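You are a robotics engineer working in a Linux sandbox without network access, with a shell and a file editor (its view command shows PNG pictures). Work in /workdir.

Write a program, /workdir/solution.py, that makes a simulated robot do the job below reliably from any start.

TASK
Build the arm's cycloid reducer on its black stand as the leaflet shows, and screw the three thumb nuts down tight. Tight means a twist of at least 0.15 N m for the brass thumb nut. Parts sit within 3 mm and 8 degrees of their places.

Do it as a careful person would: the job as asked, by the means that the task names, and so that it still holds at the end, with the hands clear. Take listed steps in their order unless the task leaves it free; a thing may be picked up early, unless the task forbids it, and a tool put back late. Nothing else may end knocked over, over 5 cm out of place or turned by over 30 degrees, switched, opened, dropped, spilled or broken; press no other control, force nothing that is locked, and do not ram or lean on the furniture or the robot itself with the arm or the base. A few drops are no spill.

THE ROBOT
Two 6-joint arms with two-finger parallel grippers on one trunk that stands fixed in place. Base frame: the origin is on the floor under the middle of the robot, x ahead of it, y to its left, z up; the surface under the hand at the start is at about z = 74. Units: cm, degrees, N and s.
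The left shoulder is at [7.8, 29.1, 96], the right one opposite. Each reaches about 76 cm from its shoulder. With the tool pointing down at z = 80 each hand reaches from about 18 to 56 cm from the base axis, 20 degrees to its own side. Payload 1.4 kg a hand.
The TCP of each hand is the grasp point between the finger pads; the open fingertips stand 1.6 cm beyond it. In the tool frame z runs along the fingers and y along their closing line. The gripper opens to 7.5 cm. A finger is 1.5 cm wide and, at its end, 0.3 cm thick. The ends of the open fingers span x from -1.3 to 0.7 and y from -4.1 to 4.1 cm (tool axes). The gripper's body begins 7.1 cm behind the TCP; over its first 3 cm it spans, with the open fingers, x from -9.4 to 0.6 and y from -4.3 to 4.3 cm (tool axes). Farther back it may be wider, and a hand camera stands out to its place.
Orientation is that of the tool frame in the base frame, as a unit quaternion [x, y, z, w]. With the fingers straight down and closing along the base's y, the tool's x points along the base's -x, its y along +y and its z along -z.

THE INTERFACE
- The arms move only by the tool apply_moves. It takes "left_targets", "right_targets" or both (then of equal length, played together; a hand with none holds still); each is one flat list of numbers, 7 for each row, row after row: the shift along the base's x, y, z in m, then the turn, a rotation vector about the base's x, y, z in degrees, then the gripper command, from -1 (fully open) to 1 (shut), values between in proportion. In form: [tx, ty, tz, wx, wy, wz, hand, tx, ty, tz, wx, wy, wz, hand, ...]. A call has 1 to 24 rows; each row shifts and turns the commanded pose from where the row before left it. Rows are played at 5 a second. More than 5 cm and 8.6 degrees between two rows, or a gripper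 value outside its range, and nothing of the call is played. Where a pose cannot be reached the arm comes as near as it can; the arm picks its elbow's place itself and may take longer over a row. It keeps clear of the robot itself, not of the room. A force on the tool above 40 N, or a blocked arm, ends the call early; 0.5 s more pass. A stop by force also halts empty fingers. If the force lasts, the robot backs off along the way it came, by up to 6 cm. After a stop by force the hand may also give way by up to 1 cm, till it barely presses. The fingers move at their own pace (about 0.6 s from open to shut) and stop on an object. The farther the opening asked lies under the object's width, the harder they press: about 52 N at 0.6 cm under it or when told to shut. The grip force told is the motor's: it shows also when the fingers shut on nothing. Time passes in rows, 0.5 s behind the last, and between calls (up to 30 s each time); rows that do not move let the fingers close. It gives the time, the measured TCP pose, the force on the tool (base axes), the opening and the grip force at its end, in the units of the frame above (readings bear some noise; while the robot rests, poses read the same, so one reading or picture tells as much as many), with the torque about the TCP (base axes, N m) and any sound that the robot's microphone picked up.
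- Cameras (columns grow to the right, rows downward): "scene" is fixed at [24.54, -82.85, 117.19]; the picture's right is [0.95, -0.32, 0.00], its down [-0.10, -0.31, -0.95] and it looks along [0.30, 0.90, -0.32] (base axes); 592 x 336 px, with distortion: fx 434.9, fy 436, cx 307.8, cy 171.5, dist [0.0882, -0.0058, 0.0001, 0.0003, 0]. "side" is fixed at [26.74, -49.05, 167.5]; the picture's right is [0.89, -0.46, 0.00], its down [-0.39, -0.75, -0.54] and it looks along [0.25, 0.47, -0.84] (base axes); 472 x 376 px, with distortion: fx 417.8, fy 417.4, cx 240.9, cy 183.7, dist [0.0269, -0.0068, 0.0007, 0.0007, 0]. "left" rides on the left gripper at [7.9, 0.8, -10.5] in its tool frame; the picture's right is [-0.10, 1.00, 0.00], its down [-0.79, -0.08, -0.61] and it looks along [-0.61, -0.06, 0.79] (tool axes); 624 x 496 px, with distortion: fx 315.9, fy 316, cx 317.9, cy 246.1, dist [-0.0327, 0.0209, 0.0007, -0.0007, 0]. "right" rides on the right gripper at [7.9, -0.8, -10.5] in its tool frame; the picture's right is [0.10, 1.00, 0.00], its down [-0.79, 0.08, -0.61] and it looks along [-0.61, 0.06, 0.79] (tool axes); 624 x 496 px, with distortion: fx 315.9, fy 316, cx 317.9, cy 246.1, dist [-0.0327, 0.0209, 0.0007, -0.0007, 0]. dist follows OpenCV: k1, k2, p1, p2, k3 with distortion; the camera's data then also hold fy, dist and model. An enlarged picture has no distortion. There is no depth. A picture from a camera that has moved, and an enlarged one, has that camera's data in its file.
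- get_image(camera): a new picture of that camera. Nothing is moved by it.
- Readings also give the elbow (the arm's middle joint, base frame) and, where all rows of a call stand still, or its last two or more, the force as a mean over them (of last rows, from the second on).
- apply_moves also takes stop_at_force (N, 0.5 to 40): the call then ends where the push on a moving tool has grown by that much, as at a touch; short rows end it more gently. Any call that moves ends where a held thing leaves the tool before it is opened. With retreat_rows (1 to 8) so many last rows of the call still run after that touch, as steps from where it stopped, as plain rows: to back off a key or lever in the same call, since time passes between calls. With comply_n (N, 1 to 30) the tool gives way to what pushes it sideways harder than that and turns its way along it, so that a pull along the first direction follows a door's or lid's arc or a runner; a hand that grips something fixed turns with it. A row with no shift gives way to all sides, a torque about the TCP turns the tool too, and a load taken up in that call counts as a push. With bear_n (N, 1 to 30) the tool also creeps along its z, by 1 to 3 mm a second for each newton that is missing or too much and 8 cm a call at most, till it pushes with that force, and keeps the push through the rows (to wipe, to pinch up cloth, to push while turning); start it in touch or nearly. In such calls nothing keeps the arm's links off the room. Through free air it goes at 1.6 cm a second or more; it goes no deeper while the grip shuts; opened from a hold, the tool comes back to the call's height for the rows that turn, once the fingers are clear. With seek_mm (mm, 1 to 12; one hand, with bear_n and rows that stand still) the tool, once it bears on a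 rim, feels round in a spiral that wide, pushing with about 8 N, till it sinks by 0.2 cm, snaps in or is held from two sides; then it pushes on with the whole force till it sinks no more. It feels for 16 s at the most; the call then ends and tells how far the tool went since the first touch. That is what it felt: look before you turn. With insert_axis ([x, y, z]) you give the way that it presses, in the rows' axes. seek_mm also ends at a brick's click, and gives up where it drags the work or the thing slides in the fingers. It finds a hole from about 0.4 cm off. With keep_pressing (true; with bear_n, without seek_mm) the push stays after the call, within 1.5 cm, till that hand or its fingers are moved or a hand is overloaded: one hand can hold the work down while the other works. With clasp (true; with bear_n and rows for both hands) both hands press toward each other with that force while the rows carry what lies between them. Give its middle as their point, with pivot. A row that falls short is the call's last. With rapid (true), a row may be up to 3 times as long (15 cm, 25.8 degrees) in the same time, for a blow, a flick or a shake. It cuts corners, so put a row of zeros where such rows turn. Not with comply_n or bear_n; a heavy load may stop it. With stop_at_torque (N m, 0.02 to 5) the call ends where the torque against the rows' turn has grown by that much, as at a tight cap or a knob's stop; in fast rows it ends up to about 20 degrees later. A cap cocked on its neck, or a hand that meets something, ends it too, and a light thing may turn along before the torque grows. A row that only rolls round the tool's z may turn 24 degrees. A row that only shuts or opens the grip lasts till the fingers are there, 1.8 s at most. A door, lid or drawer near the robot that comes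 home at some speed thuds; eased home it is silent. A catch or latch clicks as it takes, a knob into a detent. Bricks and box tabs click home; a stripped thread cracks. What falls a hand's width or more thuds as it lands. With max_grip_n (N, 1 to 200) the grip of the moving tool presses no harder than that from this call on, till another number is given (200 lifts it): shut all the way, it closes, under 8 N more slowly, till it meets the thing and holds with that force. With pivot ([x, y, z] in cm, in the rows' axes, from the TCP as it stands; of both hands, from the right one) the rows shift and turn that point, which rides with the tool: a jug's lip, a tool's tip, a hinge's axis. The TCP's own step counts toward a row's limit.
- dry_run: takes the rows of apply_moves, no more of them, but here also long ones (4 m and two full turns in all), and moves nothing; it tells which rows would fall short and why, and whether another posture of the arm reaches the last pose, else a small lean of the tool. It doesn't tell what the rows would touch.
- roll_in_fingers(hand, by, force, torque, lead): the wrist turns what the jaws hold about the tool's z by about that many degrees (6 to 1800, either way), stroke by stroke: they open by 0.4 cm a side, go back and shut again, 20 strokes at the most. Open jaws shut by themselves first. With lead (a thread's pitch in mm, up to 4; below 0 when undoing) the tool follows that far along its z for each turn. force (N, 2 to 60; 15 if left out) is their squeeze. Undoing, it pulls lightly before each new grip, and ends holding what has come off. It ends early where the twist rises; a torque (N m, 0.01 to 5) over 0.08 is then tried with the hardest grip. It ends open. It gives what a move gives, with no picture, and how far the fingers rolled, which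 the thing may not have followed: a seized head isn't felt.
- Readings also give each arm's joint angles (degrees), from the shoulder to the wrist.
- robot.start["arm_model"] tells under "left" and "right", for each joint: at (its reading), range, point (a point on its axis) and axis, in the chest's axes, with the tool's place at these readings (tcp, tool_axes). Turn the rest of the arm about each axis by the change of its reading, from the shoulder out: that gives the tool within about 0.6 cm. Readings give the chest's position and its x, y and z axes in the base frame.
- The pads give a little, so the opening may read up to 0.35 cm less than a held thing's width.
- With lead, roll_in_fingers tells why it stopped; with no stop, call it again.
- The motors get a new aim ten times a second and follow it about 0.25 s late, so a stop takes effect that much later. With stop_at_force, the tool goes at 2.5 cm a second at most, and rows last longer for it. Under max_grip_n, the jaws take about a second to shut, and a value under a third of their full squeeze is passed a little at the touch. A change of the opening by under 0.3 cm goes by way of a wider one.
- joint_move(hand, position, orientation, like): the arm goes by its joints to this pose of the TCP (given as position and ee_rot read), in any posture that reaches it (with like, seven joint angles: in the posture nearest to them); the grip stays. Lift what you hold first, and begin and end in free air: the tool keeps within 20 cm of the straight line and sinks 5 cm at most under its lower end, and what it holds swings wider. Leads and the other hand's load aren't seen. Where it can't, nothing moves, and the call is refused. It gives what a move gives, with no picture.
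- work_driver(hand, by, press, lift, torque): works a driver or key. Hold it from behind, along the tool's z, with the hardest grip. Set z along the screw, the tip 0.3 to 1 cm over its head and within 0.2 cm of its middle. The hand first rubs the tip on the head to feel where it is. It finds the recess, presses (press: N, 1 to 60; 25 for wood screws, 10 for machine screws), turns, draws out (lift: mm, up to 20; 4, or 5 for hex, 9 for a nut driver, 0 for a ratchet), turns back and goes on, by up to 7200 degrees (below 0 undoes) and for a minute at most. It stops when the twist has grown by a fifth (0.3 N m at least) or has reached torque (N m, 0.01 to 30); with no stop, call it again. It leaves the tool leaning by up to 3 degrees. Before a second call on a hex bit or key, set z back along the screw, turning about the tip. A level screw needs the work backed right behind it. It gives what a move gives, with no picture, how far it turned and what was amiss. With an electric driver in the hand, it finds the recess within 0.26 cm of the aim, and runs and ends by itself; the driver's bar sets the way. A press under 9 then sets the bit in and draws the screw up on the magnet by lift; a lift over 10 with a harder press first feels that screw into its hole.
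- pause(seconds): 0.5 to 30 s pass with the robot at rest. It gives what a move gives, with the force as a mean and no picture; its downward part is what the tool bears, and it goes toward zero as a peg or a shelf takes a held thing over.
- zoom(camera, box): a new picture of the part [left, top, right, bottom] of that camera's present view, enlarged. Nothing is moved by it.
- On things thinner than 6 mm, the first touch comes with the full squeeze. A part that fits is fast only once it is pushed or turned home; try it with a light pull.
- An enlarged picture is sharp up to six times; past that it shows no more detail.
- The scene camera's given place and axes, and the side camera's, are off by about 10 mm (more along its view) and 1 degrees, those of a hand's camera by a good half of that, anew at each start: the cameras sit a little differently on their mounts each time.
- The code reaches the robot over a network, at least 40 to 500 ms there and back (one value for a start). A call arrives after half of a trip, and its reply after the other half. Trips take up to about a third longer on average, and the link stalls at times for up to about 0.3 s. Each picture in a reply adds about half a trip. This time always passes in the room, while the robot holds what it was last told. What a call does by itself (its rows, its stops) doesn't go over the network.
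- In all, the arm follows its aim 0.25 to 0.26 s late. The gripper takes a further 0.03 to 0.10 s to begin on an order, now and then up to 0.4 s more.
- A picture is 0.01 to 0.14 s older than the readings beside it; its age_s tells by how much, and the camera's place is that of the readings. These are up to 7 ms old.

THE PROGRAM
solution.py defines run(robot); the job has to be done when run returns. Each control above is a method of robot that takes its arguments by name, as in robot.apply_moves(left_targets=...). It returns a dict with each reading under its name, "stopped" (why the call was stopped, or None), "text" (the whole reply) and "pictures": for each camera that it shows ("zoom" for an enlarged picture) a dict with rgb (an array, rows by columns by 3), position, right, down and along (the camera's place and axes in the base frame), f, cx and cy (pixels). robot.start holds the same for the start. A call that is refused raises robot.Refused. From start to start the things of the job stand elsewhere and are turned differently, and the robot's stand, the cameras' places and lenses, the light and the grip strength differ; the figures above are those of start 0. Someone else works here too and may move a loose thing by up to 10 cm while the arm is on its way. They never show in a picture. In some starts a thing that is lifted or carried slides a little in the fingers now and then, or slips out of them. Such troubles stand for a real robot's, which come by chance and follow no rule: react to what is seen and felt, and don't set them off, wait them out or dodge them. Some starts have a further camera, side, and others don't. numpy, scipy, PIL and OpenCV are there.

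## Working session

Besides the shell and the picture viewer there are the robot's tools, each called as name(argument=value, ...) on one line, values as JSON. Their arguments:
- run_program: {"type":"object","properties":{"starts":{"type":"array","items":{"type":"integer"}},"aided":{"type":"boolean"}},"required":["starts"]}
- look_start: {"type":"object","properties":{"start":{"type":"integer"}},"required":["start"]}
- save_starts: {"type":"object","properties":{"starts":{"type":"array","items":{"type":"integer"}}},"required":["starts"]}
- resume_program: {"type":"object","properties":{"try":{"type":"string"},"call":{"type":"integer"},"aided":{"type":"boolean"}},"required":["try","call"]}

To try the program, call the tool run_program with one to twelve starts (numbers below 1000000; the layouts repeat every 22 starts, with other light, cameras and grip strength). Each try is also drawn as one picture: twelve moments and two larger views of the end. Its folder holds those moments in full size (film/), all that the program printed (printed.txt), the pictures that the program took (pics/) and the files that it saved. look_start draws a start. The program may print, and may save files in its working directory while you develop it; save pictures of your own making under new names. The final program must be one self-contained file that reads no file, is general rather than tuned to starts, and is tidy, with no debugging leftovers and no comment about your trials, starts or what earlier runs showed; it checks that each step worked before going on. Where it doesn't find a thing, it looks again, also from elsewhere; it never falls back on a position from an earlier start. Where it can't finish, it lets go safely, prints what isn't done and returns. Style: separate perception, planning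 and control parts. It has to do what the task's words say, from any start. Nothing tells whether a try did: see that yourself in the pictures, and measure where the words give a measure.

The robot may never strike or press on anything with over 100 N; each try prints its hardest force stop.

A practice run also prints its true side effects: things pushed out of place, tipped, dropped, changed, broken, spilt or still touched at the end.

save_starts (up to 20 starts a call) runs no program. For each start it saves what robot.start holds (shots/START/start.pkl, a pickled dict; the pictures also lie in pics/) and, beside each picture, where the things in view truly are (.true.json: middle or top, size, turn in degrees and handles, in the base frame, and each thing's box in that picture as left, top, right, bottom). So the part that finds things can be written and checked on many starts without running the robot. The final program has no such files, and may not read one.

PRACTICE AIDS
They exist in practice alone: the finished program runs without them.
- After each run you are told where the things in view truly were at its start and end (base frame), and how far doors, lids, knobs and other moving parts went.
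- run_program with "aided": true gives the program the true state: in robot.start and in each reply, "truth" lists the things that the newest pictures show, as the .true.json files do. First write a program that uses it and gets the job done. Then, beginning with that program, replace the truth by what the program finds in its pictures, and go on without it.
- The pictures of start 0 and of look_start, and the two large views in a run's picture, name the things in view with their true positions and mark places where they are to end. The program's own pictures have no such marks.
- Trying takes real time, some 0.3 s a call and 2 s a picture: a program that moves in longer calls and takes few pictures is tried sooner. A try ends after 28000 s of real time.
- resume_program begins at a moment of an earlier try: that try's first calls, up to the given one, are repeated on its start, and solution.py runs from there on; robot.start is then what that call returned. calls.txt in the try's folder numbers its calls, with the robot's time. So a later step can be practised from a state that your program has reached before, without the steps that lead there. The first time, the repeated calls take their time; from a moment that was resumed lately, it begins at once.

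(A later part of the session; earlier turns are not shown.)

```bash
cd /workdir; cat src/55_scout.py; echo ----------; cat src/60_job.py | head -c 20000
```

```text
class Scout:
    """Takes the hand cameras to where they see the stand and the parts, and keeps the scene up to date."""

    CALIBRATION_VIEWS = ((24, 10, 0, 0), (20, 25, 45, 0), (34, 0, 45, 20), (22, 5, 15, -35), (36, 15, -15, 0),
                         (17, 30, 0, 0), (22, 5, -15, 35), (20, 25, -45, 0))  # distance, tilt, swing, roll

    def __init__(self, arms, scene):
        self.arms, self.scene = arms, scene
        self.working, self.calibrated, self.greys = set(HANDS), [], {}

    def park(self, hand):
        arm = self.arms[hand]
        bearing = arm.kinematics.side * 55 * DEG
        place = arm.kinematics.base + 32 * toward(bearing) + 3 * EZ
        arm.travel(Obstacles(self.scene), pose(hand_axes(bearing, 12 * DEG), place), WIDEST)
        self.working.discard(hand)

    def call(self, hand):
        """The arm of that side, once the other is out of its way."""
        for other in self.working - {hand}:
            self.park(other)
        self.working.add(hand)
        return self.arms[hand]

    def face(self, target, distance, hands=None, **wishes):
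        """Turns the camera of the handiest arm on a target."""
        obstacles = Obstacles(self.scene)
        options = [(cost + 3 * (hand not in self.working) + 8 * (farther - 1), hand, tool)
                   for hand in hands or self.calibrated for farther in (1, 1.25, 1.6, 2.2, 3)
                   for cost, tool in [viewpoint(self.arms[hand].model, obstacles, target, farther * distance, **wishes)]]
        _, hand, tool = min(options, key=lambda option: option[0])
        arm = self.call(hand)
        arm.travel(obstacles, tool)
        return arm

    def stand_places(self, hand):
        """Places where the stand may be, the likeliest first."""
        if self.scene.stand is not None:
            yield self.scene.stand[:3, 3]
        arm, doubtful = self.arms[hand], []
        for x, y in ((45, 8), (36, 34), (38, -14)):
            target = np.array([x, y * arm.kinematics.side, TABLE + PLATE_HEIGHT])
            view = self.face(target, 38, [hand]).look(target, 100)
            for score, place in dark_squares(view, [arm.fingers]):
                note("dark", score, place)  #dev
                if score > 0.45:
                    yield place
                else:
                    doubtful.append((score, place))
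        yield from (place for _, place in sorted(doubtful, key=lambda pair: -pair[0]))

    def spot_stand(self, hand):
        """The stand's pose as this arm's camera sees it, if it finds it; notes the tone that steel has to it."""
        for place in self.stand_places(hand):
            arm = self.face(place, 32, [hand], tilt=10 * DEG)
            view = arm.look(place, 13)
            fit = recognise_stand(view, stand_shape(), place, [arm.fingers])
            keep(view, "spot", ("stand", fit.frame))  #dev
            if fit.support > 0.42:
                self.greys[hand] = grey_by_pins(view, fit.frame)
                return fit.frame
        return None

    def calibrate(self):
        """Finds the stand, and learns from views of it how far the arms are from their readings."""
        sightings = []
        for hand in HANDS + HANDS:
            arm = self.arms[hand]
            frame, mounted = None if hand in self.calibrated else self.spot_stand(hand), False
            if frame is None:
                continue
            self.calibrated.append(hand)
            seen = inverse(arm.model.camera(arm.joints)) @ frame
            sightings.append((arm.model, arm.joints, seen))
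            greys = [self.greys[hand]]
            for index, (distance, *angles) in enumerate(self.CALIBRATION_VIEWS):
                mounted = mounted or arm.model.fit_mount(arm.picture(np.array([312, 270]), 1.6), arm.gap)
                if index in (0, 2):
                    frame = self.scene.stand = calibrate(sightings, frame)
                self.face(frame[:3, 3], distance, [hand], **dict(zip(("tilt", "swing", "roll"), DEG * np.array(angles))))
                view = arm.look(carry(frame, box_corners((-7, -7, 0), (7, 7, 1))))
                fit = locate(view, stand_shape(), at_depths(view, frame, np.arange(-2, 2.1, 0.5)),
                             3 * view.focus / distance, leeway(1, 0.05, 0.05), [arm.fingers], shrink=3, keep=3)
                note("sighting", hand, fit.support, fit.count, difference(frame, fit.frame))  #dev
                keep(view, "sighting", ("stand", fit.frame))  #dev
                if fit.support > 0.42:
                    sightings.append((arm.model, arm.joints, inverse(view.camera) @ fit.frame))
                    greys.append(grey_by_pins(view, fit.frame))
            self.greys[hand] = np.median(greys, 0)
            self.scene.stand = calibrate(sightings, frame)

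    def scan(self, centre, distance=34, **wishes):
        """Notes the parts around a point of the table."""
        arm, scene = self.face(centre, distance, **wishes), self.scene
        patch = Patch(arm.look(centre, 0.37 * distance), centre, [arm.fingers] + scene.fixtures(), self.greys[arm.hand])
        parts = [part for part in patch.parts() if not scene.over_stand(part)]
        note("scan", centre, [(p.kind.name, p.foot, p.support, p.lying) for p in parts])  #dev
        keep(patch.view, "scan", ("centre", upright(centre)), *[(p.kind.name, p.frame) for p in parts])  #dev
        scene.take_in(patch, parts)

    def survey(self, kinds, **wishes):
        """Scans the table outward from the stand until all parts of these kinds are found."""
        scene, places = self.scene, self.scene.chart.points(TABLE)
        reach = np.min([length((places - arm.kinematics.base)[..., :2]) for arm in self.arms.values()], 0)
        field = (reach < 76) & (length(places - scene.stand[:3, 3]) < 52) & (Obstacles(scene).clearance(places, False) > 2)
        self.scan_behind_stand(kinds)
        for _ in range(30):
            wanted = field & ~scene.searched & ~(scene.beyond & scene.seen)
            share = scene.chart.share(wanted, 0, 11) * wanted
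            if not any(scene.missing(kind) > 0 for kind in kinds) or share.max() < 0.015:
                break
            score = share * np.exp(-(length(places - scene.stand[:3, 3]) / 26) ** 2 - (reach / 75) ** 6)
            for hand in self.working:
                score *= np.where(places[..., 1] * self.arms[hand].kinematics.side > -10, 1, 0.3)
            centre = places[np.unravel_index(score.argmax(), score.shape)]
            self.scan(centre, **wishes)
            field &= length(places - centre) > 9

    def scan_behind_stand(self, kinds):
        """Looks down behind the stand, with the wrist rolled so that the camera stands far out."""
        scene, middle = self.scene, np.r_[self.scene.stand[:2, 3], TABLE]
        for hand in sorted(self.calibrated, key=lambda hand: length(middle - self.arms[hand].kinematics.base)):
            kinematics = self.arms[hand].kinematics
            places = middle + 13 * toward(heading(middle - kinematics.base) + np.array([0, -0.4, 0.4]))
            if any(scene.missing(kind) > 0 for kind in kinds) and not scene.searched[scene.chart.cells(places)].all():
                self.scan(places[0], 30, hands=[hand], tilt=20 * DEG, roll=90 * DEG * kinematics.side)

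    def scan_stand(self, kind):
        """Looks for a part that has fallen on the stand."""
        scene = self.scene
        for swing in np.array([-45, 45]) * DEG:
            arm = self.face(scene.stand[:3, 3], 27, swing=swing)
            view = arm.look(scene.stand[:3, 3], 10)
            stand = sight_stand(view, scene.assembly(), scene.stand, [arm.fingers]).frame
            for level in (0, DISC.height, THREAD_END):
                patch = Patch(view, carry(stand, level * EZ), [arm.fingers], self.greys[arm.hand], reach=12)
                strays = [part for part in patch.parts() if part.kind is kind and scene.over_stand(part) and all(
                    length(view.project(part.centre) - view.project(carry(stand, other.centre))) > view.focus / 27
                    for other in scene.fitted if other.kind.colour == kind.colour)]
                note("strays", level, [(p.foot, p.support, p.lying) for p in strays])  #dev
                keep(view, "strays", *[(p.kind.name, p.frame) for p in strays])  #dev
                scene.loose = distinct(scene.loose + strays)

    def find(self, kind):
        """The loose parts of a kind; where it knows of none, it looks for them again, also from elsewhere."""
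        scene = self.scene
        for wishes in ({}, {"tilt": 20 * DEG, "swing": 45 * DEG}, {"tilt": 20 * DEG, "swing": -45 * DEG}):
            self.survey([kind], **wishes)
            if scene.missing(kind) > 0:
                self.scan_stand(kind)
            if scene.spare(kind):
                return scene.spare(kind)
            scene.forget(scene.stand[:3, 3], np.inf)
        raise Setback("the " + kind.name + " was not found")

    def shaft_yaw(self):
        """How the flat of the motor's shaft is turned on the stand."""
        shaft, stand, views = shaft_shape(), self.scene.stand, []
        for swing in np.array([-55, 55]) * DEG:
            arm = self.face(stand[:3, 3], 19, tilt=15 * DEG, swing=swing)
            view = arm.look(stand[:3, 3], 5)
            seen = sight_stand(view, stand_shape(), stand, [arm.fingers]).frame
            views.append((arm.look(carry(seen, EZ), 1), seen))
        options = [inverse(seen) @ refine(view, shaft, guess, leeway(0.01, 0, 10 * DEG)).frame
                   for view, seen in views for guess in best_turns(view, shaft, seen, 2 * np.pi, keep=3)]
        fits = [[refine(view, shaft, seen @ turned, leeway(0.01, 0, DEG), reaches=(3,)) for view, seen in views]
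                for turned in options]
        best = max(fits, key=lambda pair: sum(fit.support for fit in pair))
        note("shaft", [(heading(o[:, 0]) / DEG, [f.support for f in p]) for o, p in zip(options, fits)])  #dev
        for (view, _), fit in zip(views, best): keep(view, "shaft", ("shaft", fit.frame))  #dev
        return heading(sum((inverse(seen) @ fit.frame)[:, 0] for (_, seen), fit in zip(views, best)))

    def inspect(self, arm, part):
        """Measures a loose part from close by; forgets it if it is not there."""
        kind, others = part.kind, [arm.fingers] + self.scene.around(part)
        view = arm.look(part.centre, min(kind.size / 2 + 1.3, 6.5))
        if part.lying:
            fit = fit_lying(view, kind, part.centre, 1.2, others)
        else:
            fit = fit_part(view, kind, part.frame, 1.3, others, depth=1.5)
        note("inspect", kind.name, fit.support, fit.count, Part(kind, fit.frame).foot, fit.frame[:2, 2] / DEG)  #dev
        keep(view, "inspect", (kind.name, fit.frame))  #dev
        if fit.support < 0.42:
            self.scene.loose.remove(part)
            self.scene.forget(part.foot, 14)
            raise Setback("the " + kind.name + " is not where it was")
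        part.frame, part.support = fit.frame, 1.0
        if not self.scene.over_stand(part):
            level = TABLE + TRAY_HEIGHT * (part.foot[2] > TABLE + TRAY_HEIGHT / 2)
            part.frame = shifted(part.frame, EZ * (level - part.foot[2]))
        return Part(kind, fit.frame)

    def inspect_load(self, arm):
        """Measures how the held part sits in the fingers."""
        kind = arm.load.kind
        view = arm.look(carry(arm.tool, arm.load.centre), min(kind.size / 2 + 0.5, 7))
        fit = fit_held(view, Part(kind, arm.held), arm.fingers)
        note("load", kind.name, fit.support, fit.count, (inverse(arm.tool) @ fit.frame)[:3, 3] - arm.load.frame[:3, 3], turn_vector(inverse(arm.tool) @ fit.frame @ inverse(arm.load.frame)) / DEG)  #dev
        keep(view, "load", (kind.name, fit.frame), ("fingers%f" % max(arm.gap, kind.width), arm.tool))  #dev
        if fit.support < 0.35:
            raise Setback("the " + kind.name + " does not sit well in the fingers")
        arm.load.frame = inverse(arm.tool) @ shifted(fit.frame, BLOOM * (fit.frame[:3, 3] - view.eye))

    def sight_seat(self, arm, seat):
        """Measures the held part and the stand in one picture; gives the stand's pose."""
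        kind, assembly, stand = seat.kind, self.scene.assembly(), self.scene.stand
        points = [carry(arm.tool, arm.load.centre), *carry(stand, [seat.frame[:3, 3], EZ])]
        view = arm.look(points, np.clip(kind.radius + 1, 3, 6))
        stand = sight_stand(view, assembly, stand, [arm.fingers, (kind.shape, arm.held)])
        fit = locate(view, kind.shape, [arm.held], 12, leeway(0.2, DEG, DEG * bool(kind.fold)),
                     [arm.fingers, (assembly, stand.frame)], keep=1)
        note("  sight", stand.support, stand.count, difference(self.scene.stand, stand.frame), "held", fit.support, view.camera[:3, :3].T @ (fit.frame - arm.held)[:3, 3], view.camera[:3, :3].T @ turn_vector(fit.frame @ inverse(arm.held)) / DEG)  #dev
        keep(view, "seat", ("stand", stand.frame), (kind.name, fit.frame), *[(p.kind.name, stand.frame @ p.frame) for p in self.scene.fitted[-1:]])  #dev
        if length(np.cross(fit.frame[:3, 3] - arm.held[:3, 3], unit(arm.held[:3, 3] - view.eye))) > 0.04 or fit.support < 0.3:
            self.inspect_load(arm)
        if stand.support < 0.3:
            raise Setback("the stand is not seen well")
        if not kind.fold:
            arm.load.frame = arm.load.frame @ upright((0, 0, 0), -heading((inverse(stand.frame) @ arm.held)[:, 0]))
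        return stand.frame

    def sight_fitted(self, arm, part, low, high):
        """Finds a part that was let go at its place, between two heights; gives its height and the stand's pose."""
        scene, kind, assembly = self.scene, part.kind, self.scene.assembly(part)
        view = arm.look(carry(scene.stand, [part.foot + EZ * kind.height, part.foot, EZ]), np.clip(kind.radius + 1, 3, 6))
        stand = sight_stand(view, assembly, scene.stand, [arm.fingers, (kind.shape, scene.stand @ part.frame)]).frame
        others = [arm.fingers, (assembly, stand)]
        guesses = [stand @ shifted(part.frame, EZ * (height - part.foot[2])) for height in np.arange(low, high, 0.15)]
        fit = locate(view, kind.core, guesses, 10, leeway(0.15, DEG, 5 * DEG * (kind is DISC)), others, keep=3)
        eye, foot = carry(inverse(stand), [view.eye, fit.frame[:3, 3]])
        sight = foot - eye
        foot += sight * (BLOOM if kind in GEAR else (part.foot - foot)[:2] @ sight[:2] / (sight[:2] @ sight[:2]))
        note("fitted", kind.name, fit.support, fit.count, foot - part.foot, foot - eye - sight, (inverse(stand) @ fit.frame)[:2, 2] / DEG)  #dev
        keep(view, "fitted", ("stand", stand), (kind.name, fit.frame))  #dev
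        if fit.support < 0.35 or length((foot - part.foot)[:2]) > 0.4:
            raise Setback("the " + kind.name + " is not seen at its place")
        if kind in (CAM, DISC, ROLLER):
            self.measure_gear(view, CAM if kind is CAM else DISC, stand, others)
        return foot[2], stand

    def measure_gear(self, view, kind, stand, others):
< truncated lines 242-249 >
...rap(yaw - heading(scene.eccentric))) < 25 * DEG:
            scene.set_gear(yaw)


----------
# ======================================================================================
# The job
# ======================================================================================

SQUEEZE = 0.8  # how far under a part's width the fingers are told to close
TIGHT = 0.3  # N m as read; twice what is asked, since the joints' friction is in the reading


class Job:
    """Brings the parts to their seats one by one, and tightens the nuts."""

    def __init__(self, robot):
        self.robot = robot
        self.arms = {hand: Arm(robot, hand) for hand in HANDS}
        self.scene = Scene()
        self.scout = Scout(self.arms, self.scene)
        self.tight = []

    @property
    def models(self):
        return {hand: self.arms[hand].model for hand in self.scout.calibrated}

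    def work(self):
        if self.scene.eccentric is not None: self.prepare = int  #dev
        self.persist(self.prepare)
        checkpoint(self)  #dev
        if self.scene.fitted and self.scene.fitted[-1].kind is NUT and self.scene.fitted[-1] not in self.tight: self.persist(self.tighten, self.scene.fitted[-1])  #dev
        while open_seats(self.scene):
            self.persist(self.fit_next)
            checkpoint(self)  #dev
            if self.scene.fitted[-1].kind is NUT:
                self.persist(self.tighten, self.scene.fitted[-1])
                checkpoint(self)  #dev

    def undone(self):
        counts = [(kind, kind.count - sum(part.kind is kind for part in self.scene.fitted)) for kind in KINDS]
        return ([f"{count} x {kind.name} not fitted" for kind, count in counts if count]
                + [f"{NUT.count - len(self.tight)} x {NUT.name} not tightened"])

    def persist(self, step, *arguments, attempts=8):
        """Tries a step till it works, each time with empty hands and in another way."""
        self.scene.shunned.clear()
        for attempt in range(attempts):
            try:
                if attempt:
                    self.free_hands()
                return step(*arguments)
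            except (Setback, self.robot.Refused) as setback:
                print("Setback:", setback)
                note("SETBACK", setback)  #dev
                checkpoint(self)  #dev
                self.scene.shunned += [self.arms[hand].tool[:3, :3] for hand in self.scout.working]
        raise Setback("it does not work after several attempts")

    def free_hands(self):
        """Sets down what a hand still holds, and notes where it lost what it held."""
        for arm in [self.arms[hand] for hand in self.scout.working]:
            arm.steady()
            arm.grip(arm.opening)
            if arm.load and arm.holding:
                self.set_down(arm, resting_spot(arm.model, self.scene, arm.tool, arm.load))
            elif arm.load:
                self.scene.forget(arm.tool[:3, 3], 25)
                arm.load = None
            elif arm.holding:
                arm.grip(arm.gap + 1)

    def prepare(self):
        self.scout.calibrate()
        if self.scene.stand is None:
            raise Setback("the stand was not found")
        self.scout.survey(KINDS)
        self.scene.set_gear(self.scout.shaft_yaw())

    def withdraw(self):
        self.free_hands()
        for hand in list(self.scout.working):
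            self.scout.park(hand)

    def fit_next(self):
        """Brings a part to the next seat, by way of the table where one grasp cannot do it."""
        seat = open_seats(self.scene)[0]
        for _ in range(6):
            plan = plan_carry(self.models, self.scene, self.scout.find(seat.kind), seat)
            if plan.hand is None:
                break
            arm = self.scout.call(plan.hand)
            seen, grasp = self.approach(arm, plan)
            if grasp is None:
                continue
            if plan.push is not None:
                self.sweep(arm, plan.part, grasp, plan.push)
                continue
            self.pick(arm, plan.part, seen, grasp)
            if plan.spot is None:
                self.insert(arm, seat)
                return self.let_go(arm, seat)
            self.set_down(arm, plan.spot)
        raise Setback("the " + seat.kind.name + " cannot be brought to its place")

    def approach(self, arm, plan):
        """Looks at a part from just above. Gives it as seen, and the grasp for it unless the plan no longer suits."""
        part, kind = plan.part, plan.part.kind
        before, above = Part(kind, part.frame), hover(arm.model, Obstacles(self.scene, part), part, plan.grasp)
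        arm.travel(Obstacles(self.scene), above, opening_for(kind, part.hemmed_in) if plan.push is None else WIDEST)
        seen = self.scout.inspect(arm, part)
        turned = wrap(part.yaw - before.yaw, 2 * np.pi / (2 if part.lying else kind.fold or 1))
        turned *= kind is not FLANGE and plan.push is None
        note("pick", kind.name, arm.hand, "moved", part.foot - before.foot, turned / DEG, "joints", arm.model.joints(plan.grasp) / DEG)  #dev
        suits = length(part.foot - before.foot) < 1.5 and abs(turned) < 12 * DEG
        return seen, upright(seen.foot, turned) @ shifted(plan.grasp, -before.foot) if suits else None

    def sweep(self, arm, part, touch, push):
        """Pushes a part aside with a fingertip, and has it looked for anew."""
        start = shifted(touch, -0.5 * unit(push))
        arm.move(shifted(start, 1.2 * EZ))
        arm.reach(start)
        self.scene.loose.remove(part)
        self.scene.forget(part.foot + push / 2, 9)
        note("sweep from", (arm.tool - start)[:3, 3], arm.force)  #dev
        keep(arm.look(part.centre, 4), "dragged", ("fingers7.5", arm.tool))  #dev
        for share in (0.3, 1):
            arm.move(shifted(touch, share * push - 0.15 * EZ), pace=0.15)
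        keep(arm.look(part.centre + push, 4), "dragged", ("fingers7.5", arm.tool))  #dev
        arm.move(shifted(arm.tool, 3.5 * EZ - 0.5 * unit(push)))

    def pick(self, arm, part, seen, grasp):
        if part.hemmed_in:
            arm.reach(shifted(grasp, 0.9 * EZ))
        self.take(arm, seen, grasp)
        self.scene.loose.remove(part)
        arm.move(shifted(arm.tool, 2.5 * EZ))
        self.scout.inspect_load(arm)

    def take(self, arm, part, grasp):
        kind = part.kind
        if not arm.reach(grasp):
            raise Setback("the fingers do not get down to the " + kind.name)
        held = inverse(arm.tool) @ part.frame
        arm.grip(kind.width - SQUEEZE)
        note("gripped", arm.gap, held[:3, 3])  #dev
        if abs(arm.gap - kind.width) > 0.5:
            raise Setback("the fingers missed the " + kind.name)
        arm.load = Part(kind, shifted(held, -EY * Part(kind, held).centre[1]))

    def set_down(self, arm, spot):
        """Leaves the held part on the table; spot holds the place and the tool's axes."""
        kind = arm.load.kind
        tool = shifted(spot, spot[:3, 3] - Part(kind, spot @ arm.load.frame).foot)
        arm.travel(Obstacles(self.scene), shifted(tool, 2.2 * EZ))
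        arm.move(shifted(tool, 0.5 * EZ))
        arm.press(spot[:3, 3], shifted(tool, -0.2 * EZ), 0.5)
        part = Part(kind, arm.held)
        note("set down", part.foot, lean(part.frame) / DEG)  #dev
        if not part.lying:
            part.frame = upright(np.r_[part.foot[:2], TABLE], part.yaw)
        arm.load = None
        self.scene.loose.append(part)
        arm.grip(opening_for(kind))
        arm.move(shifted(arm.tool, 3.5 * EZ))

    def insert(self, arm, seat):
        """Slips the held part over what it has to go on, and lowers it till the fingers can let go."""
        def holding_at(height):
            return self.scene.stand @ seat.at(height) @ inverse(arm.load.frame)

        turned = best_turn(arm.model, self.scene, seat, arm.load.frame)
        if turned is None:
            raise Setback("the seat is out of reach with this grasp")
        arm.load.frame = arm.load.frame @ inverse(turned)
        arm.travel(Obstacles(self.scene), holding_at(seat.entry + 1.6))
        for _ in range(4):
            stand = self.enter(arm, seat)
            if stand is not None and self.lower(arm, seat, stand):
                return
            arm.move(holding_at(seat.entry + 0.7))
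        raise Setback("the " + seat.kind.name + " does not go on")

    def enter(self, arm, seat):
        """Gets the held part's underside past the entry; gives the stand's pose as last seen, or None."""
        def offset():
            return (inverse(stand) @ arm.held - seat.at(seat.entry))[:3, 3]

        stand = self.line_up(arm, seat)
        arm.sink(arm.held[:3, 3], offset()[2] + 0.55)
        for radius in (0.13, 0.28, 0.4):
            if offset()[2] > -0.33:
                note("sank", offset())  #dev
                arm.jiggle(arm.held[:3, 3], 1.5, radius, 0.1 / seat.kind.radius * bool(seat.kind.fold))
        stand = self.scout.sight_seat(arm, seat)
        note("sunk", -offset()[2], offset()[:2], "F", arm.force)  #dev
        return stand if offset()[2] < -0.25 and length(offset()[:2]) < 0.4 else None

    def line_up(self, arm, seat):
        """Brings the held part just above where it enters; gives the stand's pose as last seen."""
        for attempt in range(10):
            stand = self.scout.sight_seat(arm, seat)
            target, held = stand @ seat.at(seat.entry), arm.held
            point, twist = held[:3, 3], turn_vector(target @ inverse(held))
            gap, landing = point[2] - target[2, 3], arm.landing(point)
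            miss, ease = landing @ (target[:3, 3] - 0.08 * EZ - point), 1 + max(attempt - 2, 0) / 6
            note("line", seat.kind.name, "gap", gap, "miss", miss, "twist", twist / DEG)  #dev
            if gap < 0.05 and length(miss) > seat.slack:
                arm.move(shifted(arm.tool, (0.6 - gap) * EZ))
            elif gap > 0.85 or length(miss) > 0.4 or length(twist[:2]) > 1.8 * DEG * ease:
                arm.move(shifted(target, 0.45 * np.r_[-landing[:, 2], 1]) @ inverse(arm.load.frame))
            elif max(length(miss), abs(twist[2]) * max(seat.kind.radius, 3)) > seat.slack * ease:
                arm.wiggle(point, miss, twist[2])
            else:
                return stand
        raise Setback("the " + seat.kind.name + " cannot be lined up")

    def lower(self, arm, seat, stand):
        """Takes a part that has entered the rest of the way down; tells whether it got there.

        A part that has to mesh is tried at a few turns to either side.
        """
        def above():
            return (inverse(stand) @ arm.held)[2, 3] - seat.release

        def holding_at(height):
            return stand @ seat.at(seat.release + height) @ upright((0, 0, 0), yaw) @ inverse(arm.load.frame)

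        for yaw in np.array([0, 8, -8, 16, -16, 24, -24] if seat.kind in (CAM, FLANGE) else [0]) * DEG:
            if yaw:
                arm.move(shifted(arm.tool, 0.3 * EZ))
                arm.move(holding_at(above()))
            if above() > 0.1:
                arm.press(arm.held[:3, 3], holding_at(0), 3 * (seat.release == seat.height))
            for force, radius, twist in ((2, 0.15, 0.1), (3, 0.28, 0.15), (6, 0.2, 0.18))[:1 if yaw else 3]:
                if above() > 0.18:
                    arm.jiggle(arm.held[:3, 3], force, radius, twist / seat.kind.radius)
            note("lowered", above(), yaw / DEG)  #dev
            if above() < -0.2 and seat.release > seat.height:
                arm.move(shifted(arm.tool, -above() * EZ))
            if above() <= 0.18:
                return True
        return False

    def let_go(self, arm, seat):
        """Opens the fingers and checks the part. One that stands proud is pressed home, or else taken out again."""
        kind, part, held = seat.kind, Part(seat.kind, seat.frame), arm.load.frame
        top = kind.height - kind.grip_height
        arm.load = None
        self.scene.forget(arm.tool[:3, 3], 20)
        arm.grip(kind.width + 0.7)
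        for force in (4, 10, None):
            arm.move(self.scene.stand @ seat.at(seat.release + top + 1.2) @ inverse(held))
            height, stand = self.scout.sight_fitted(arm, part, seat.height, seat.entry + 0.2)
            if height < seat.height + 0.17:
                return self.scene.seat(part)
            if force:
                arm.grip(sum(kind.face) - 0.3)
                arm.press(arm.tool[:3, 3], stand @ seat.at(seat.height + top) @ inverse(held), force)
                arm.jiggle(arm.tool[:3, 3], force, 0.08, 0.1 / kind.radius)
        arm.grip(kind.width + 0.7)
        self.take(arm, Part(kind, stand @ seat.at(height)), stand @ seat.at(max(height, seat.release)) @ inverse(held))
        raise Setback("the " + kind.name + " does not go home")

    def tighten(self, nut):
        """Turns a nut down its stud, stroke by stroke, till it is tight."""
        scene, twists = self.scene, [0]
        hand, grips = plan_stroke(self.models, scene, nut)
        if len(grips) < 4:
            raise Setback("there is no room to turn the nut")
        arm = self.scout.call(hand)
        arm.travel(Obstacles(scene), shifted(grips[0], carry(scene.stand, nut.foot + 3 * EZ)), opening_for(NUT))
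        for _ in range(10 * len(YAWS) // len(grips)):
            nut.frame[2, 3], stand = self.scout.sight_fitted(arm, nut, THREAD_END, THREAD_START + 0.2)
            turns = (nut.foot[2] - THREAD_END) / PITCH
            drops = np.linspace(0, 0.25 if nut.foot[2] > THREAD_START - 0.05 else 0.08, len(grips))
            tools = [shifted(grip, carry(stand, nut.foot - drop * EZ)) for grip, drop in zip(grips, drops)]
            if not arm.reach(tools[0]):
                raise Setback("the fingers do not get down to the nut")
            arm.grip(NUT.width - SQUEEZE)
            free = 0 if twists[-1] > TIGHT else int((turns - 0.4) * len(YAWS))
            done = 1
            while done < len(tools) and min(twists[-2:]) < TIGHT:
                arm.sweep(tools[done:max(free, done + 2)])
                done = min(max(free, done + 2), len(tools))
                twists.append(arm.torque[2])
                note("twist", turns, done, arm.torque, arm.force, arm.gap)  #dev
                if not arm.holding:
                    raise Setback("the fingers slid off the nut")
            arm.grip(opening_for(NUT))
            if min(twists[-2:]) >= TIGHT:
                if turns > 2.5:
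                    raise Setback("the nut binds before it is down")
                return self.tight.append(nut)
            arm.sweep(tools[done - 2::-1])
        raise Setback("the nut does not get tight")


def run(robot):
    job = Job(robot)
    try:
        job.work()
        print("The reducer is built and its nuts are tight.")
    except Setback:
        print("Not done:", "; ".join(job.undone()))
    try:
        job.persist(job.withdraw)
    except Setback:
        print("Not done: the hands are not clear of the work.")
```

```bash
cd /workdir; sed -n 268,338p src/40_plan.py; sed -n 238,252p src/55_scout.py; cat devrun.py; cat ed.py; cat build.sh; cat nv.sh
```

```text
def plan_push(models, scene, part):
    """How the lower finger of the open, rolled hand best sweeps a part that cannot be pinched to where it can be."""
    kind, obstacles, best = part.kind, Obstacles(scene, part), Carry(np.inf, part)
    radius = max(kind.radius, part.lying * kind.height / 2)
    rim = part.foot + radius * toward(YAWS) + 0.5 * EZ
    waist = part.foot + min(2 * (part.centre - part.foot)[2] - 0.6, 0.85) * EZ
    for swing, side, (hand, model) in itertools.product(sorted(range(-66, 67, 6), key=abs), (1, -1), models.items()):
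        yaw = heading(part.foot - model.kinematics.base) + swing * DEG
        way, corner = toward(yaw + side * np.pi / 2), FINGERTIP[0] - side * WIDEST / 2 * EY
        axes = np.array([hand_axes(yaw, tilt * DEG, side * roll * DEG)
                         for tilt in range(20, 75, 2) for roll in range(0, 91, 6)])
        tools = poses_of(axes, waist + radius * (0.3 * toward(yaw) - way) - axes @ corner)
        costs, toll = posture_costs(model, tools, obstacles, WIDEST, corner), 0
        for distance in range(2, 13, 2):
            moved = Part(kind, shifted(part.frame, distance * way))
            toll += 0.3 + 6 * (obstacles.clearance(rim + distance * way).min() < 0.1)
            if costs.min() + toll > min(best.cost, 60):
                break
            costs = np.maximum(costs, posture_costs(model, upright(distance * way) @ tools, obstacles, WIDEST, corner))
            onward = min(grasp_costs(other, moved, obstacles, opening_for(kind)).min() for other in models.values())
            if costs.min() + toll + onward / 2 < best.cost:
                best = Carry(costs.min() + toll + onward / 2, part, hand, tools[costs.argmin()], push=distance * way)
    return best


def hover(model, obstacles, part, grasp):
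    """The lowest pose over a grasp from which the camera sees the top of the part."""
    kind, outward = part.kind, toward(heading(part.foot - model.kinematics.base))
    lowest = shifted(grasp, EZ * (max(kind.height - kind.grip_height, 1.2) + 2.2))
    rim = 2 * part.centre - part.foot + min(kind.radius, 1) * toward(YAWS[::7])
    for extra in range(0, 11, 2):
        tool = shifted(lowest, extra * (EZ + 0.25 * outward))
        sight_lines = np.linspace(rim, (tool @ model.mount)[:3, 3], 24)[1:]
        if (obstacles.clearance(sight_lines) > 0).all(0).mean() > 0.7 and model.kinematics.room(model.joints(tool)) > 0:
            return tool
    return lowest


def resting_spot(model, scene, tool, load):
    """Where and how the hand can set down what it holds without tilting it."""
    obstacles, options = Obstacles(scene), []
    for spot in free_spots(scene, obstacles, load.kind, [model.kinematics.base]):
        tools = np.array([upright(spot, yaw) for yaw in YAWS]) @ shifted(tool, -Part(load.kind, tool @ load.frame).foot)
        costs = posture_costs(model, tools, obstacles, opening_for(load.kind))
        options.append((costs.min(), pose(tools[costs.argmin(), :3, :3], spot)))
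    if not options:
        raise Setback("there is no free place on the table")
    return min(options, key=lambda option: option[0])[1]


def best_turn(model, scene, seat, held):
    """Of the turns about its axis that leave a held part fit for its seat, the one that suits the arm."""
    count = seat.kind.fold or 60
    turns = np.array([upright((0, 0, 0), yaw) for yaw in np.arange(count) * 2 * np.pi / count])
    costs = sum(posture_costs(model, scene.stand @ seat.at(height) @ turns @ inverse(held), Obstacles(scene),
                              seat.kind.width + 0.7) for height in (seat.release, seat.entry + 1.8))
    note("best turn", costs.min() / 2)  #dev
    return turns[costs.argmin()] if np.isfinite(costs.min()) else None


def plan_stroke(models, scene, nut):
    """The hand and the run of tool poses, about the origin, that best turn a nut clockwise on its stud."""
    seated, options = Part(NUT, scene.stand @ upright(np.r_[nut.foot[:2], THREAD_END])), []
    for hand, model in models.items():
        costs = grasp_costs(model, seated, Obstacles(scene, nut), opening_for(NUT))
        gains = np.where(costs < 6, 4.5 - costs, -1000)
        totals = np.cumsum([np.roll(gains, step, 1) for step in range(24)], 0)
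        steps, tilt, first = np.unravel_index(totals.argmax(), totals.shape)
        options.append((totals.max(), hand, upright(-seated.foot) @ grasps(seated)[tilt, first - np.arange(steps + 1)]))
            self.measure_gear(view, CAM if kind is CAM else DISC, stand, others)
        return foot[2], stand

    def measure_gear(self, view, kind, stand, others):
        """Notes how the cam or the disc is turned."""
        scene = self.scene
        fit = fit_part(view, kind, stand @ upright(scene.eccentric, scene.disc_yaw), 0.3, others, 0, 0)
        yaw = heading((inverse(stand) @ fit.frame)[:, 0])
        note("gear", kind.name, fit.support, (inverse(stand) @ fit.frame)[:3, 3], "cam", heading(scene.eccentric) / DEG, "yaw", yaw / DEG, "mesh", wrap(yaw - np.pi + heading(scene.eccentric) / 7, 2 * np.pi / 7) / DEG)  #dev
        if fit.support > 0.4 and kind is DISC:
            scene.set_gear(heading(scene.eccentric), yaw)
        elif fit.support > 0.4 and abs(wrap(yaw - heading(scene.eccentric))) < 25 * DEG:
            scene.set_gear(yaw)


"""development driver: logging robot, checkpoints"""
import os; os.environ['OPENBLAS_NUM_THREADS']='1'
import sys, time, pickle, io, traceback, shutil, glob
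import lib, numpy as np
class Rec:
    def __init__(s,robot,n=0):
        s._r=robot; s.start=robot.start; s.Refused=robot.Refused; s._f=open('log.pkl','wb'); s.n=n; s.pics=0; s.time=robot.start.get('time',0)
        s._log('start',{},robot.start,0)
    def _log(s,name,kw,r,dt):
        r=dict(r); r['pictures']={c:{k:v for k,v in p.items() if k!='rgb'} for c,p in r.get('pictures',{}).items()}
        pickle.dump((name,kw,r,dt),s._f); s._f.flush()
    def __getattr__(s,name):
        f=getattr(s._r,name)
        def g(**kw):
            if s.__dict__.get('limit') and time.time()>s.limit: raise SystemExit('time limit')
            t=time.time()
            try: r=f(**kw)
            except s.Refused as e: lib.note('REFUSED',name,e); raise
            s.n+=1; s.time=r.get('time',s.time); s._log(name,kw,r,time.time()-t)
            if r.get('pictures'): s.pics+=1
            for l in r.get('text','').split('\n'):
                if any(w in l for w in ('sound','heard','thud','crack','click')): lib.note('SOUND',l)
            return r
        return g
class P(pickle.Pickler):
    def persistent_id(s,o):
        if isinstance(o,Rec): return 'robot'
        if isinstance(o,lib.Kind): return o.name
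def freeze(job):
    b=io.BytesIO(); P(b).dump(job); return b.getvalue()
def thaw(path,robot=None):
    class U(pickle.Unpickler):
        def persistent_load(s,p): return robot if p=='robot' else {k.name:k for k in lib.KINDS}[p]
    return U(io.BytesIO(pickle.load(open(path,'rb')))).load()
def start_number(): return int(os.getcwd().split('start')[-1].split('_')[0])
def begin(robot,resume=None,limit=None):
    """resume: (run folder prefix, call)"""
    robot=Rec(robot,resume[1] if resume else 0); robot.limit=limit and time.time()+limit
    lib.DEV.update(log=open('notes.txt','w'),robot=robot,freeze=freeze); shutil.copy('/workdir/lib.py','lib_used.txt')
    if resume: return thaw(glob.glob('/workdir/runs/%s*/state_%d.pkl'%resume)[0],robot)
    return lib.Job(robot)
def guarded(f):
    t=time.time()
    try: f()
    except BaseException as e:
        lib.note('EXC',traceback.format_exc()); print('EXC',repr(e)[:200])
    lib.note('real',time.time()-t,'cpu',time.process_time(),'MB',__import__('resource').getrusage(0).ru_maxrss//1024)
def whole(robot,resume=None,limit=5000,before=None,until=None):
    job=begin(robot,resume,limit)
    def f():
        if before: before(job)
        if until:
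            while not until(job): job.persist(job.fit_next); lib.checkpoint(job)
            return
        try: job.work(); print('DONE')
        except lib.Setback: print('NOT DONE',job.undone())
        job.persist(job.withdraw)
    guarded(f)
def sub(path,*pairs):
    import glob
    path=glob.glob('/workdir/src/'+path+'*')[0]; s=open(path).read()
    for a,b in zip(pairs[::2],pairs[1::2]):
        assert s.count(a)==1,(path,a,s.count(a)); s=s.replace(a,b)
    open(path,'w').write(s)
def block(path,start,new):
    """replaces the def/class that begins with start"""
    import glob,re
    path=glob.glob('/workdir/src/'+path+'*')[0]; L=open(path).read().split('\n')
    ix=[i for i,l in enumerate(L) if l.lstrip().startswith(start)]; assert len(ix)==1,(start,ix)
    i=ix[0]; ind=len(L[i])-len(L[i].lstrip()); j=i+1
    while j<len(L) and (not L[j].strip() or len(L[j])-len(L[j].lstrip())>ind): j+=1
    if new.strip():
        while not L[j-1].strip(): j-=1
        L[i:j]=new.strip('\n').split('\n')
    else: del L[i:j]
    open(path,'w').write('\n'.join(L))
#!/bin/bash
# lib.py = all sources with development hooks; "final" writes solution.py without them
cd /workdir; cat src/*.py hooks.py > lib.py
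if [ "$1" = final ]; then cat src/*.py | grep -v '#dev$' > solution.py; fi
#!/bin/bash
# nv.sh run pattern [width]
grep -E "$2" $(ls -d /workdir/runs/$1 /workdir/runs/$1_* 2>/dev/null | head -1)/notes.txt | cut -d' ' -f2- | sed -E 's/([0-9]\.[0-9][0-9])[0-9]/\1/g; s/-?0\.00\b/0/g; s/\b0\././g; s/  +/ /g' | cut -c1-${3:-150}
```

```bash
cd /workdir; for r in 23 33 40; do echo == $r; ./nv.sh 020_start$r 'line cover|SETBACK.*cover|load cover|best turn' 130 | tail -42 | grep -v 'best turn' | head -40; done
```

```text
== 23
p175 t784 SETBACK the cover is not where it was
p182 t841 load cover .57 185 (-.07 -0 -.14) (.08 -.13 -.29)
p183 t846 line cover gap .20 miss (.57 -.62) twist (-1.11 -1.57 -.02)
p184 t848 line cover gap 0 miss (.23 -.20) twist (-.49 -.70 -.02)
p185 t849 line cover gap .17 miss (.55 -.43) twist (-.98 -1.33 -.05)
p186 t851 line cover gap .20 miss (.33 -.18) twist (-.38 -.87 .07)
p187 t853 line cover gap -.01 miss (.20 -.19) twist (-.56 -.64 .06)
p188 t855 line cover gap .20 miss (.68 -.50) twist (-1.21 -1.63 .06)
p189 t857 line cover gap 0 miss (.28 -.22) twist (-.61 -.82 .05)
p190 t858 line cover gap .14 miss (.69 -.48) twist (-1.17 -1.70 .04)
p191 t860 line cover gap -.01 miss (.27 -.22) twist (-.55 -.73 .04)
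p192 t862 line cover gap .52 miss (.71 -.50) twist (-1.02 -1.49 .05)
p192 t863 SETBACK the cover cannot be lined up
p193 t878 SETBACK the cover is not where it was
p196 t900 SETBACK the cover is not where it was
p199 t921 SETBACK the cover is not where it was
p203 t950 load cover .56 190 (-.05 0 -.06) (.05 -.07 .04)
p205 t975 load cover .59 193 (.07 .01 -.06) (.19 .02 .23)
p206 t980 line cover gap 1.43 miss (.49 .39) twist (.47 -.43 .06)
p207 t982 line cover gap -.09 miss (.08 .02) twist (.14 -.78 -.02)
== 33
p164 t728 load cover .65 184 (-.05 -0 -.05) (-.07 -.11 .14)
p165 t732 line cover gap .70 miss (.48 -.49) twist (-.94 -1.14 -.11)
p166 t734 line cover gap -.03 miss (.20 -.02) twist (-.49 -.73 -.18)
p167 t735 line cover gap .04 miss (.45 -.17) twist (-.91 -1.36 -.18)
p168 t737 line cover gap .15 miss (.78 -.38) twist (-1.44 -2.20 -.17)
p169 t739 line cover gap -.03 miss (.28 0) twist (-.43 -.76 .29)
p170 t741 line cover gap .03 miss (.59 -.20) twist (-.83 -1.38 .29)
p171 t742 line cover gap .13 miss (.81 -.34) twist (-1.12 -1.82 .28)
p172 t744 line cover gap .23 miss (.35 -.10) twist (-.43 -.80 -.01)
p173 t746 line cover gap .14 miss (.29 -.21) twist (-.75 -.68 -.06)
p174 t749 line cover gap .11 miss (.35 -.16) twist (-.65 -.85 .06)
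p174 t751 SETBACK the cover cannot be lined up
p176 t771 load cover .53 190 (-.05 -.01 -.05) (.12 -.02 .02)
p177 t775 line cover gap .85 miss (.53 -.28) twist (-.26 -1.00 .38)
p178 t777 line cover gap 0 miss (.28 -.19) twist (-.59 -.79 -.09)
p179 t778 line cover gap .21 miss (.70 -.47) twist (-1.15 -1.58 -.05)
p180 t780 line cover gap .19 miss (.35 -.14) twist (-.41 -.91 .16)
p181 t782 line cover gap .23 miss (.17 -.07) twist (-.29 -.59 .19)
p182 t785 line cover gap .11 miss (.04 0) twist (-.20 -.39 .02)
== 40
p188 t945 load cover .66 187 (.09 0 -.15) (.36 .15 -.04)
p190 t981 load cover .53 193 (.12 0 -.09) (.26 -.16 .1)
p191 t986 line cover gap 1.00 miss (.53 .26) twist (.56 -.89 -.21)
p192 t988 line cover gap .04 miss (.21 .12) twist (.55 -.92 -.12)
p193 t990 line cover gap .31 miss (.63 .32) twist (1.00 -1.83 -.10)
p194 t992 line cover gap -.01 miss (.18 .08) twist (.32 -.67 .08)
p195 t994 line cover gap .35 miss (.60 .29) twist (.74 -1.51 .08)
p196 t996 line cover gap .04 miss (.35 .18) twist (.59 -1.02 -.08)
p197 t998 line cover gap .61 miss (.74 .37) twist (.91 -1.70 -.10)
p198 t1000 line cover gap 0 miss (.39 .19) twist (.54 -1.09 .08)
p199 t1002 line cover gap .39 miss (.81 .39) twist (.93 -1.91 .07)
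p200 t1004 line cover gap -.05 miss (.23 .12) twist (.38 -.72 -.03)
p200 t1006 SETBACK the cover cannot be lined up
p202 t1031 load cover .47 194 (.07 .01 0) (-.14 .20 -.11)
p203 t1036 line cover gap .70 miss (.66 -.01) twist (-.26 -1.72 .12)
p204 t1038 line cover gap .04 miss (.31 .17) twist (.5 -1.04 .05)
p205 t1041 line cover gap .49 miss (.8 .42) twist (.94 -1.92 .06)
p206 t1043 line cover gap -.01 miss (.31 .17) twist (.51 -.91 .08)
p207 t1045 line cover gap .59 miss (.72 .38) twist (.81 -1.65 .04)
p208 t1047 line cover gap 0 miss (.23 .25) twist (.72 -.70 .18)
p209 t1049 line cover gap .60 miss (.66 .47) twist (1.04 -1.56 .16)
p210 t1051 line cover gap -.04 miss (.23 .11) twist (.33 -.60 -.17)
p211 t1053 line cover gap .55 miss (.67 .32) twist (.61 -1.32 -.18)
p212 t1055 line cover gap 0 miss (.44 .25) twist (.65 -1.06 .04)
p212 t1057 SETBACK the cover cannot be lined up
p213 t1075 SETBACK the cover is not where it was
p225 t1153 SETBACK the cover is not where it was
p241 t1234 load cover .48 190 (0 .01 .02) (-.12 0 -.23)
p242 t1239 line cover gap .77 miss (.63 .14) twist (.29 -1.40 -.19)
p243 t1241 line cover gap .02 miss (.22 .06) twist (.35 -.69 -.11)
p244 t1243 line cover gap .08 miss (.58 .25) twist (.72 -1.39 -.1)
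p245 t1246 line cover gap .42 miss (-.06 -.03) twist (.04 .08 -.04)
```

```bash
cd /workdir; cat hooks.py; cat rv.py; cat t43.py; cat t44.py; grep -h 'inspect cover' runs/020_*/notes.txt runs/019_*/notes.txt runs/018*/notes.txt | cut -c1-110 | head -50
```

```text
# ---- development hooks
import os as _os, time as _time, pickle as _pickle
np.set_printoptions(precision=3, suppress=True, linewidth=200)
DEV = {"log": None, "robot": None, "views": 0, "t0": _time.time()}
def _fmt(v):
    if isinstance(v, (float, np.floating)): return "%.3f" % v
    if isinstance(v, (list, tuple)): return "[" + " ".join(map(_fmt, v)) + "]"
    if isinstance(v, np.ndarray): return "(" + " ".join(("%.3f" % x).rstrip("0").rstrip(".") for x in v.ravel()) + ")"
    return str(v)
def note(*values):
    r = DEV["robot"]
    line = ("c%d p%d t%d " % (r.n, r.pics, r.time) if r else "") + " ".join(map(_fmt, values))
    print(line, file=DEV["log"], flush=True)
def keep(view, label, *items):
    """items: (name, frame)"""
    if DEV["log"]:
        with open("fits.pkl", "ab") as f:
            _pickle.dump((DEV["robot"].pics, label, view.focus, view.centre, view.camera, items), f)
def checkpoint(job):
    if DEV["log"]:
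        with open("state_%d.pkl" % DEV["robot"].n, "wb") as f:
            _pickle.dump(DEV["freeze"](job), f)
        note("checkpoint")
"""review of a run's kept views"""
from tune import *
from devrun import thaw
import sys
KN={k.name:k for k in KINDS}
def folder(run): return sorted(glob.glob(f'/workdir/runs/{run}') or glob.glob(f'/workdir/runs/{run}_*') or glob.glob(f'/workdir/runs/{run}*'))[0]
def kept(run,label=None):
    d=folder(run); fs=sorted(glob.glob(d+'/pics/*zoom.png'),key=lambda f:int(os.path.basename(f).split('_')[0])); fs=[f for f in fs if not os.path.basename(f).startswith('000')]; out=[]
    with open(d+'/fits.pkl','rb') as f:
        while True:
            try: n,l,foc,c,cam,items=pickle.load(f)
            except EOFError: break
            if label is None or l.startswith(label): out.append(dict(n=n,label=l,f=foc,cx=c[0],cy=c[1],cam=cam,items=items,file=fs[n-1] if n<=len(fs) else None))
    return out
def vw(k): return View(dict(k,rgb=cv2.imread(k['file'])[...,::-1]),k['cam'])
def shape_of(n):
    if n in KN: return KN[n].shape
    if n.startswith('fingers'): return finger_shape(float(n[7:]))
    return {'stand':stand_shape(),'shaft':shaft_shape()}.get(n)
def show(k,size=1.0,marks=True):
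    v=vw(k); im=draw(v,[(shape_of(n),f) for n,f in k['items'] if shape_of(n) and marks])[::-1,::-1]
    im=cv2.resize(im,None,fx=size,fy=size,interpolation=cv2.INTER_AREA); cv2.putText(im,'p%d %s'%(k['n'],k['label']),(3,12),0,.4,(255,0,255),1); return im
def state(run,n=-1):
    fs=sorted(glob.glob(folder(run)+'/state_*.pkl'),key=lambda f:int(f.split('_')[-1][:-4])); return thaw(fs[n] if n<1 else folder(run)+'/state_%d.pkl'%n)
if __name__=='__main__':
    run,what=sys.argv[1:3]; size=float(sys.argv[3]) if len(sys.argv)>3 else .5
    ks=list({k['n']:k for k in kept(run) if str(k['n']) in what.split(',')}.values()) if what[0].isdigit() else kept(run,what)
    save('a',grid([show(k,size,len(sys.argv)<5) for k in ks],min(len(ks),int(2.6/size))))
from rv import *
ims=[]
size=float(sys.argv[1])
for a in sys.argv[2:]:
    run,ns=a.split(':'); K={k['n']:k for k in kept(run)}
    ims+=[show(K[int(n)],size) for n in ns.split(',') if int(n) in K]
save('a',grid(ims,min(len(ims),int(2.2/size))))
from rv import *
def log(run):
    L=[]
    with open(folder(run)+'/log.pkl','rb') as f:
        while True:
            try: L.append(pickle.load(f))
            except EOFError: return L
if __name__=='__main__':
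    run='020_start28'; job=state(run,348); sc=job.scene; arm=job.arms['right']; L=log(run)
    print(sc.stand[:3,3],heading(sc.stand[:,0])/DEG)
    for c in (344,346):
        arm._read(L[c][2]); print(c,arm.joints/DEG,(inverse(sc.stand)@arm.tool)[:3,3],(inverse(sc.stand)@arm.held)[:3,3],carry(inverse(sc.stand),arm.model.camera(arm.joints)[:3,3]),arm.gap)
    print(np.array(L[346][1]['right_targets']).reshape(-1,7)*[100,100,100,1,1,1,1]); print(L[346][2]['text'][-600:]); print(arm.model.errors[:6]/DEG)
c477 p175 t784 inspect cover 0.366 203 (60.568 24.297 73.886) (-0.031 0.076)
c496 p181 t833 inspect cover 0.423 204 (60.6 24.597 73.905) (-0.244 -0.215)
c532 p193 t878 inspect cover 0.257 203 (46.817 21.176 73.889) (-0.362 -0.312)
c541 p196 t900 inspect cover 0.417 204 (46.673 21.054 73.884) (0.142 0.041)
c549 p199 t921 inspect cover 0.417 203 (46.892 21.39 73.947) (-0.384 -0.249)
c558 p202 t945 inspect cover 0.617 201 (46.752 21.261 73.823) (0.125 -0.107)
c570 p204 t970 inspect cover 0.502 202 (32.08 6.197 74.159) (0.13 -0.542)
c464 p174 t746 inspect cover 0.574 201 (52.527 27.031 73.881) (0.095 -0.039)
c447 p176 t747 inspect cover 0.100 201 (41.16 65.861 74.306) (-0.138 -0.309)
c470 p185 t804 inspect cover 0.666 202 (41.976 66.76 74.387) (-0.053 -0.663)
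c503 p177 t936 inspect cover 0.357 203 (65.946 18.506 73.72) (-0.047 -0.601)
c520 p182 t985 inspect cover 0.371 204 (65.932 18.663 73.715) (-0.045 -0.501)
c528 p185 t1007 inspect cover 0.478 203 (66.007 18.825 73.708) (0.019 -0.624)
c540 p187 t1038 inspect cover 0.632 203 (29.276 -2.191 74.132) (0.126 -0.64)
c447 p163 t721 inspect cover 0.496 203 (68.496 27.33 73.945) (-0.028 -0.24)
c482 p175 t766 inspect cover 0.533 202 (39.035 29.511 73.929) (-0.147 -0.427)
c492 p171 t827 inspect cover 0.537 202 (66.993 20.435 74.025) (-0.184 -0.109)
c479 p165 t981 inspect cover 0.615 202 (29.415 7.627 74.012) (0.121 0.256)
c499 p187 t939 inspect cover 0.663 203 (68.834 14.188 73.909) (-0.296 -0.275)
c512 p189 t972 inspect cover 0.494 203 (28.324 -11.719 73.906) (0.072 -0.125)
c548 p201 t1022 inspect cover 0.493 203 (35.805 -47.24 73.996) (-0.139 0.404)
c584 p213 t1075 inspect cover 0.310 203 (35.803 -47.07 73.93) (-0.076 0.347)
c615 p225 t1153 inspect cover 0.396 203 (35.739 -47.232 73.92) (-0.182 0.411)
c649 p240 t1227 inspect cover 0.575 202 (35.899 -46.93 73.994) (-0.196 0.269)grep: runs/018*/notes.txt: No such file or directory
```

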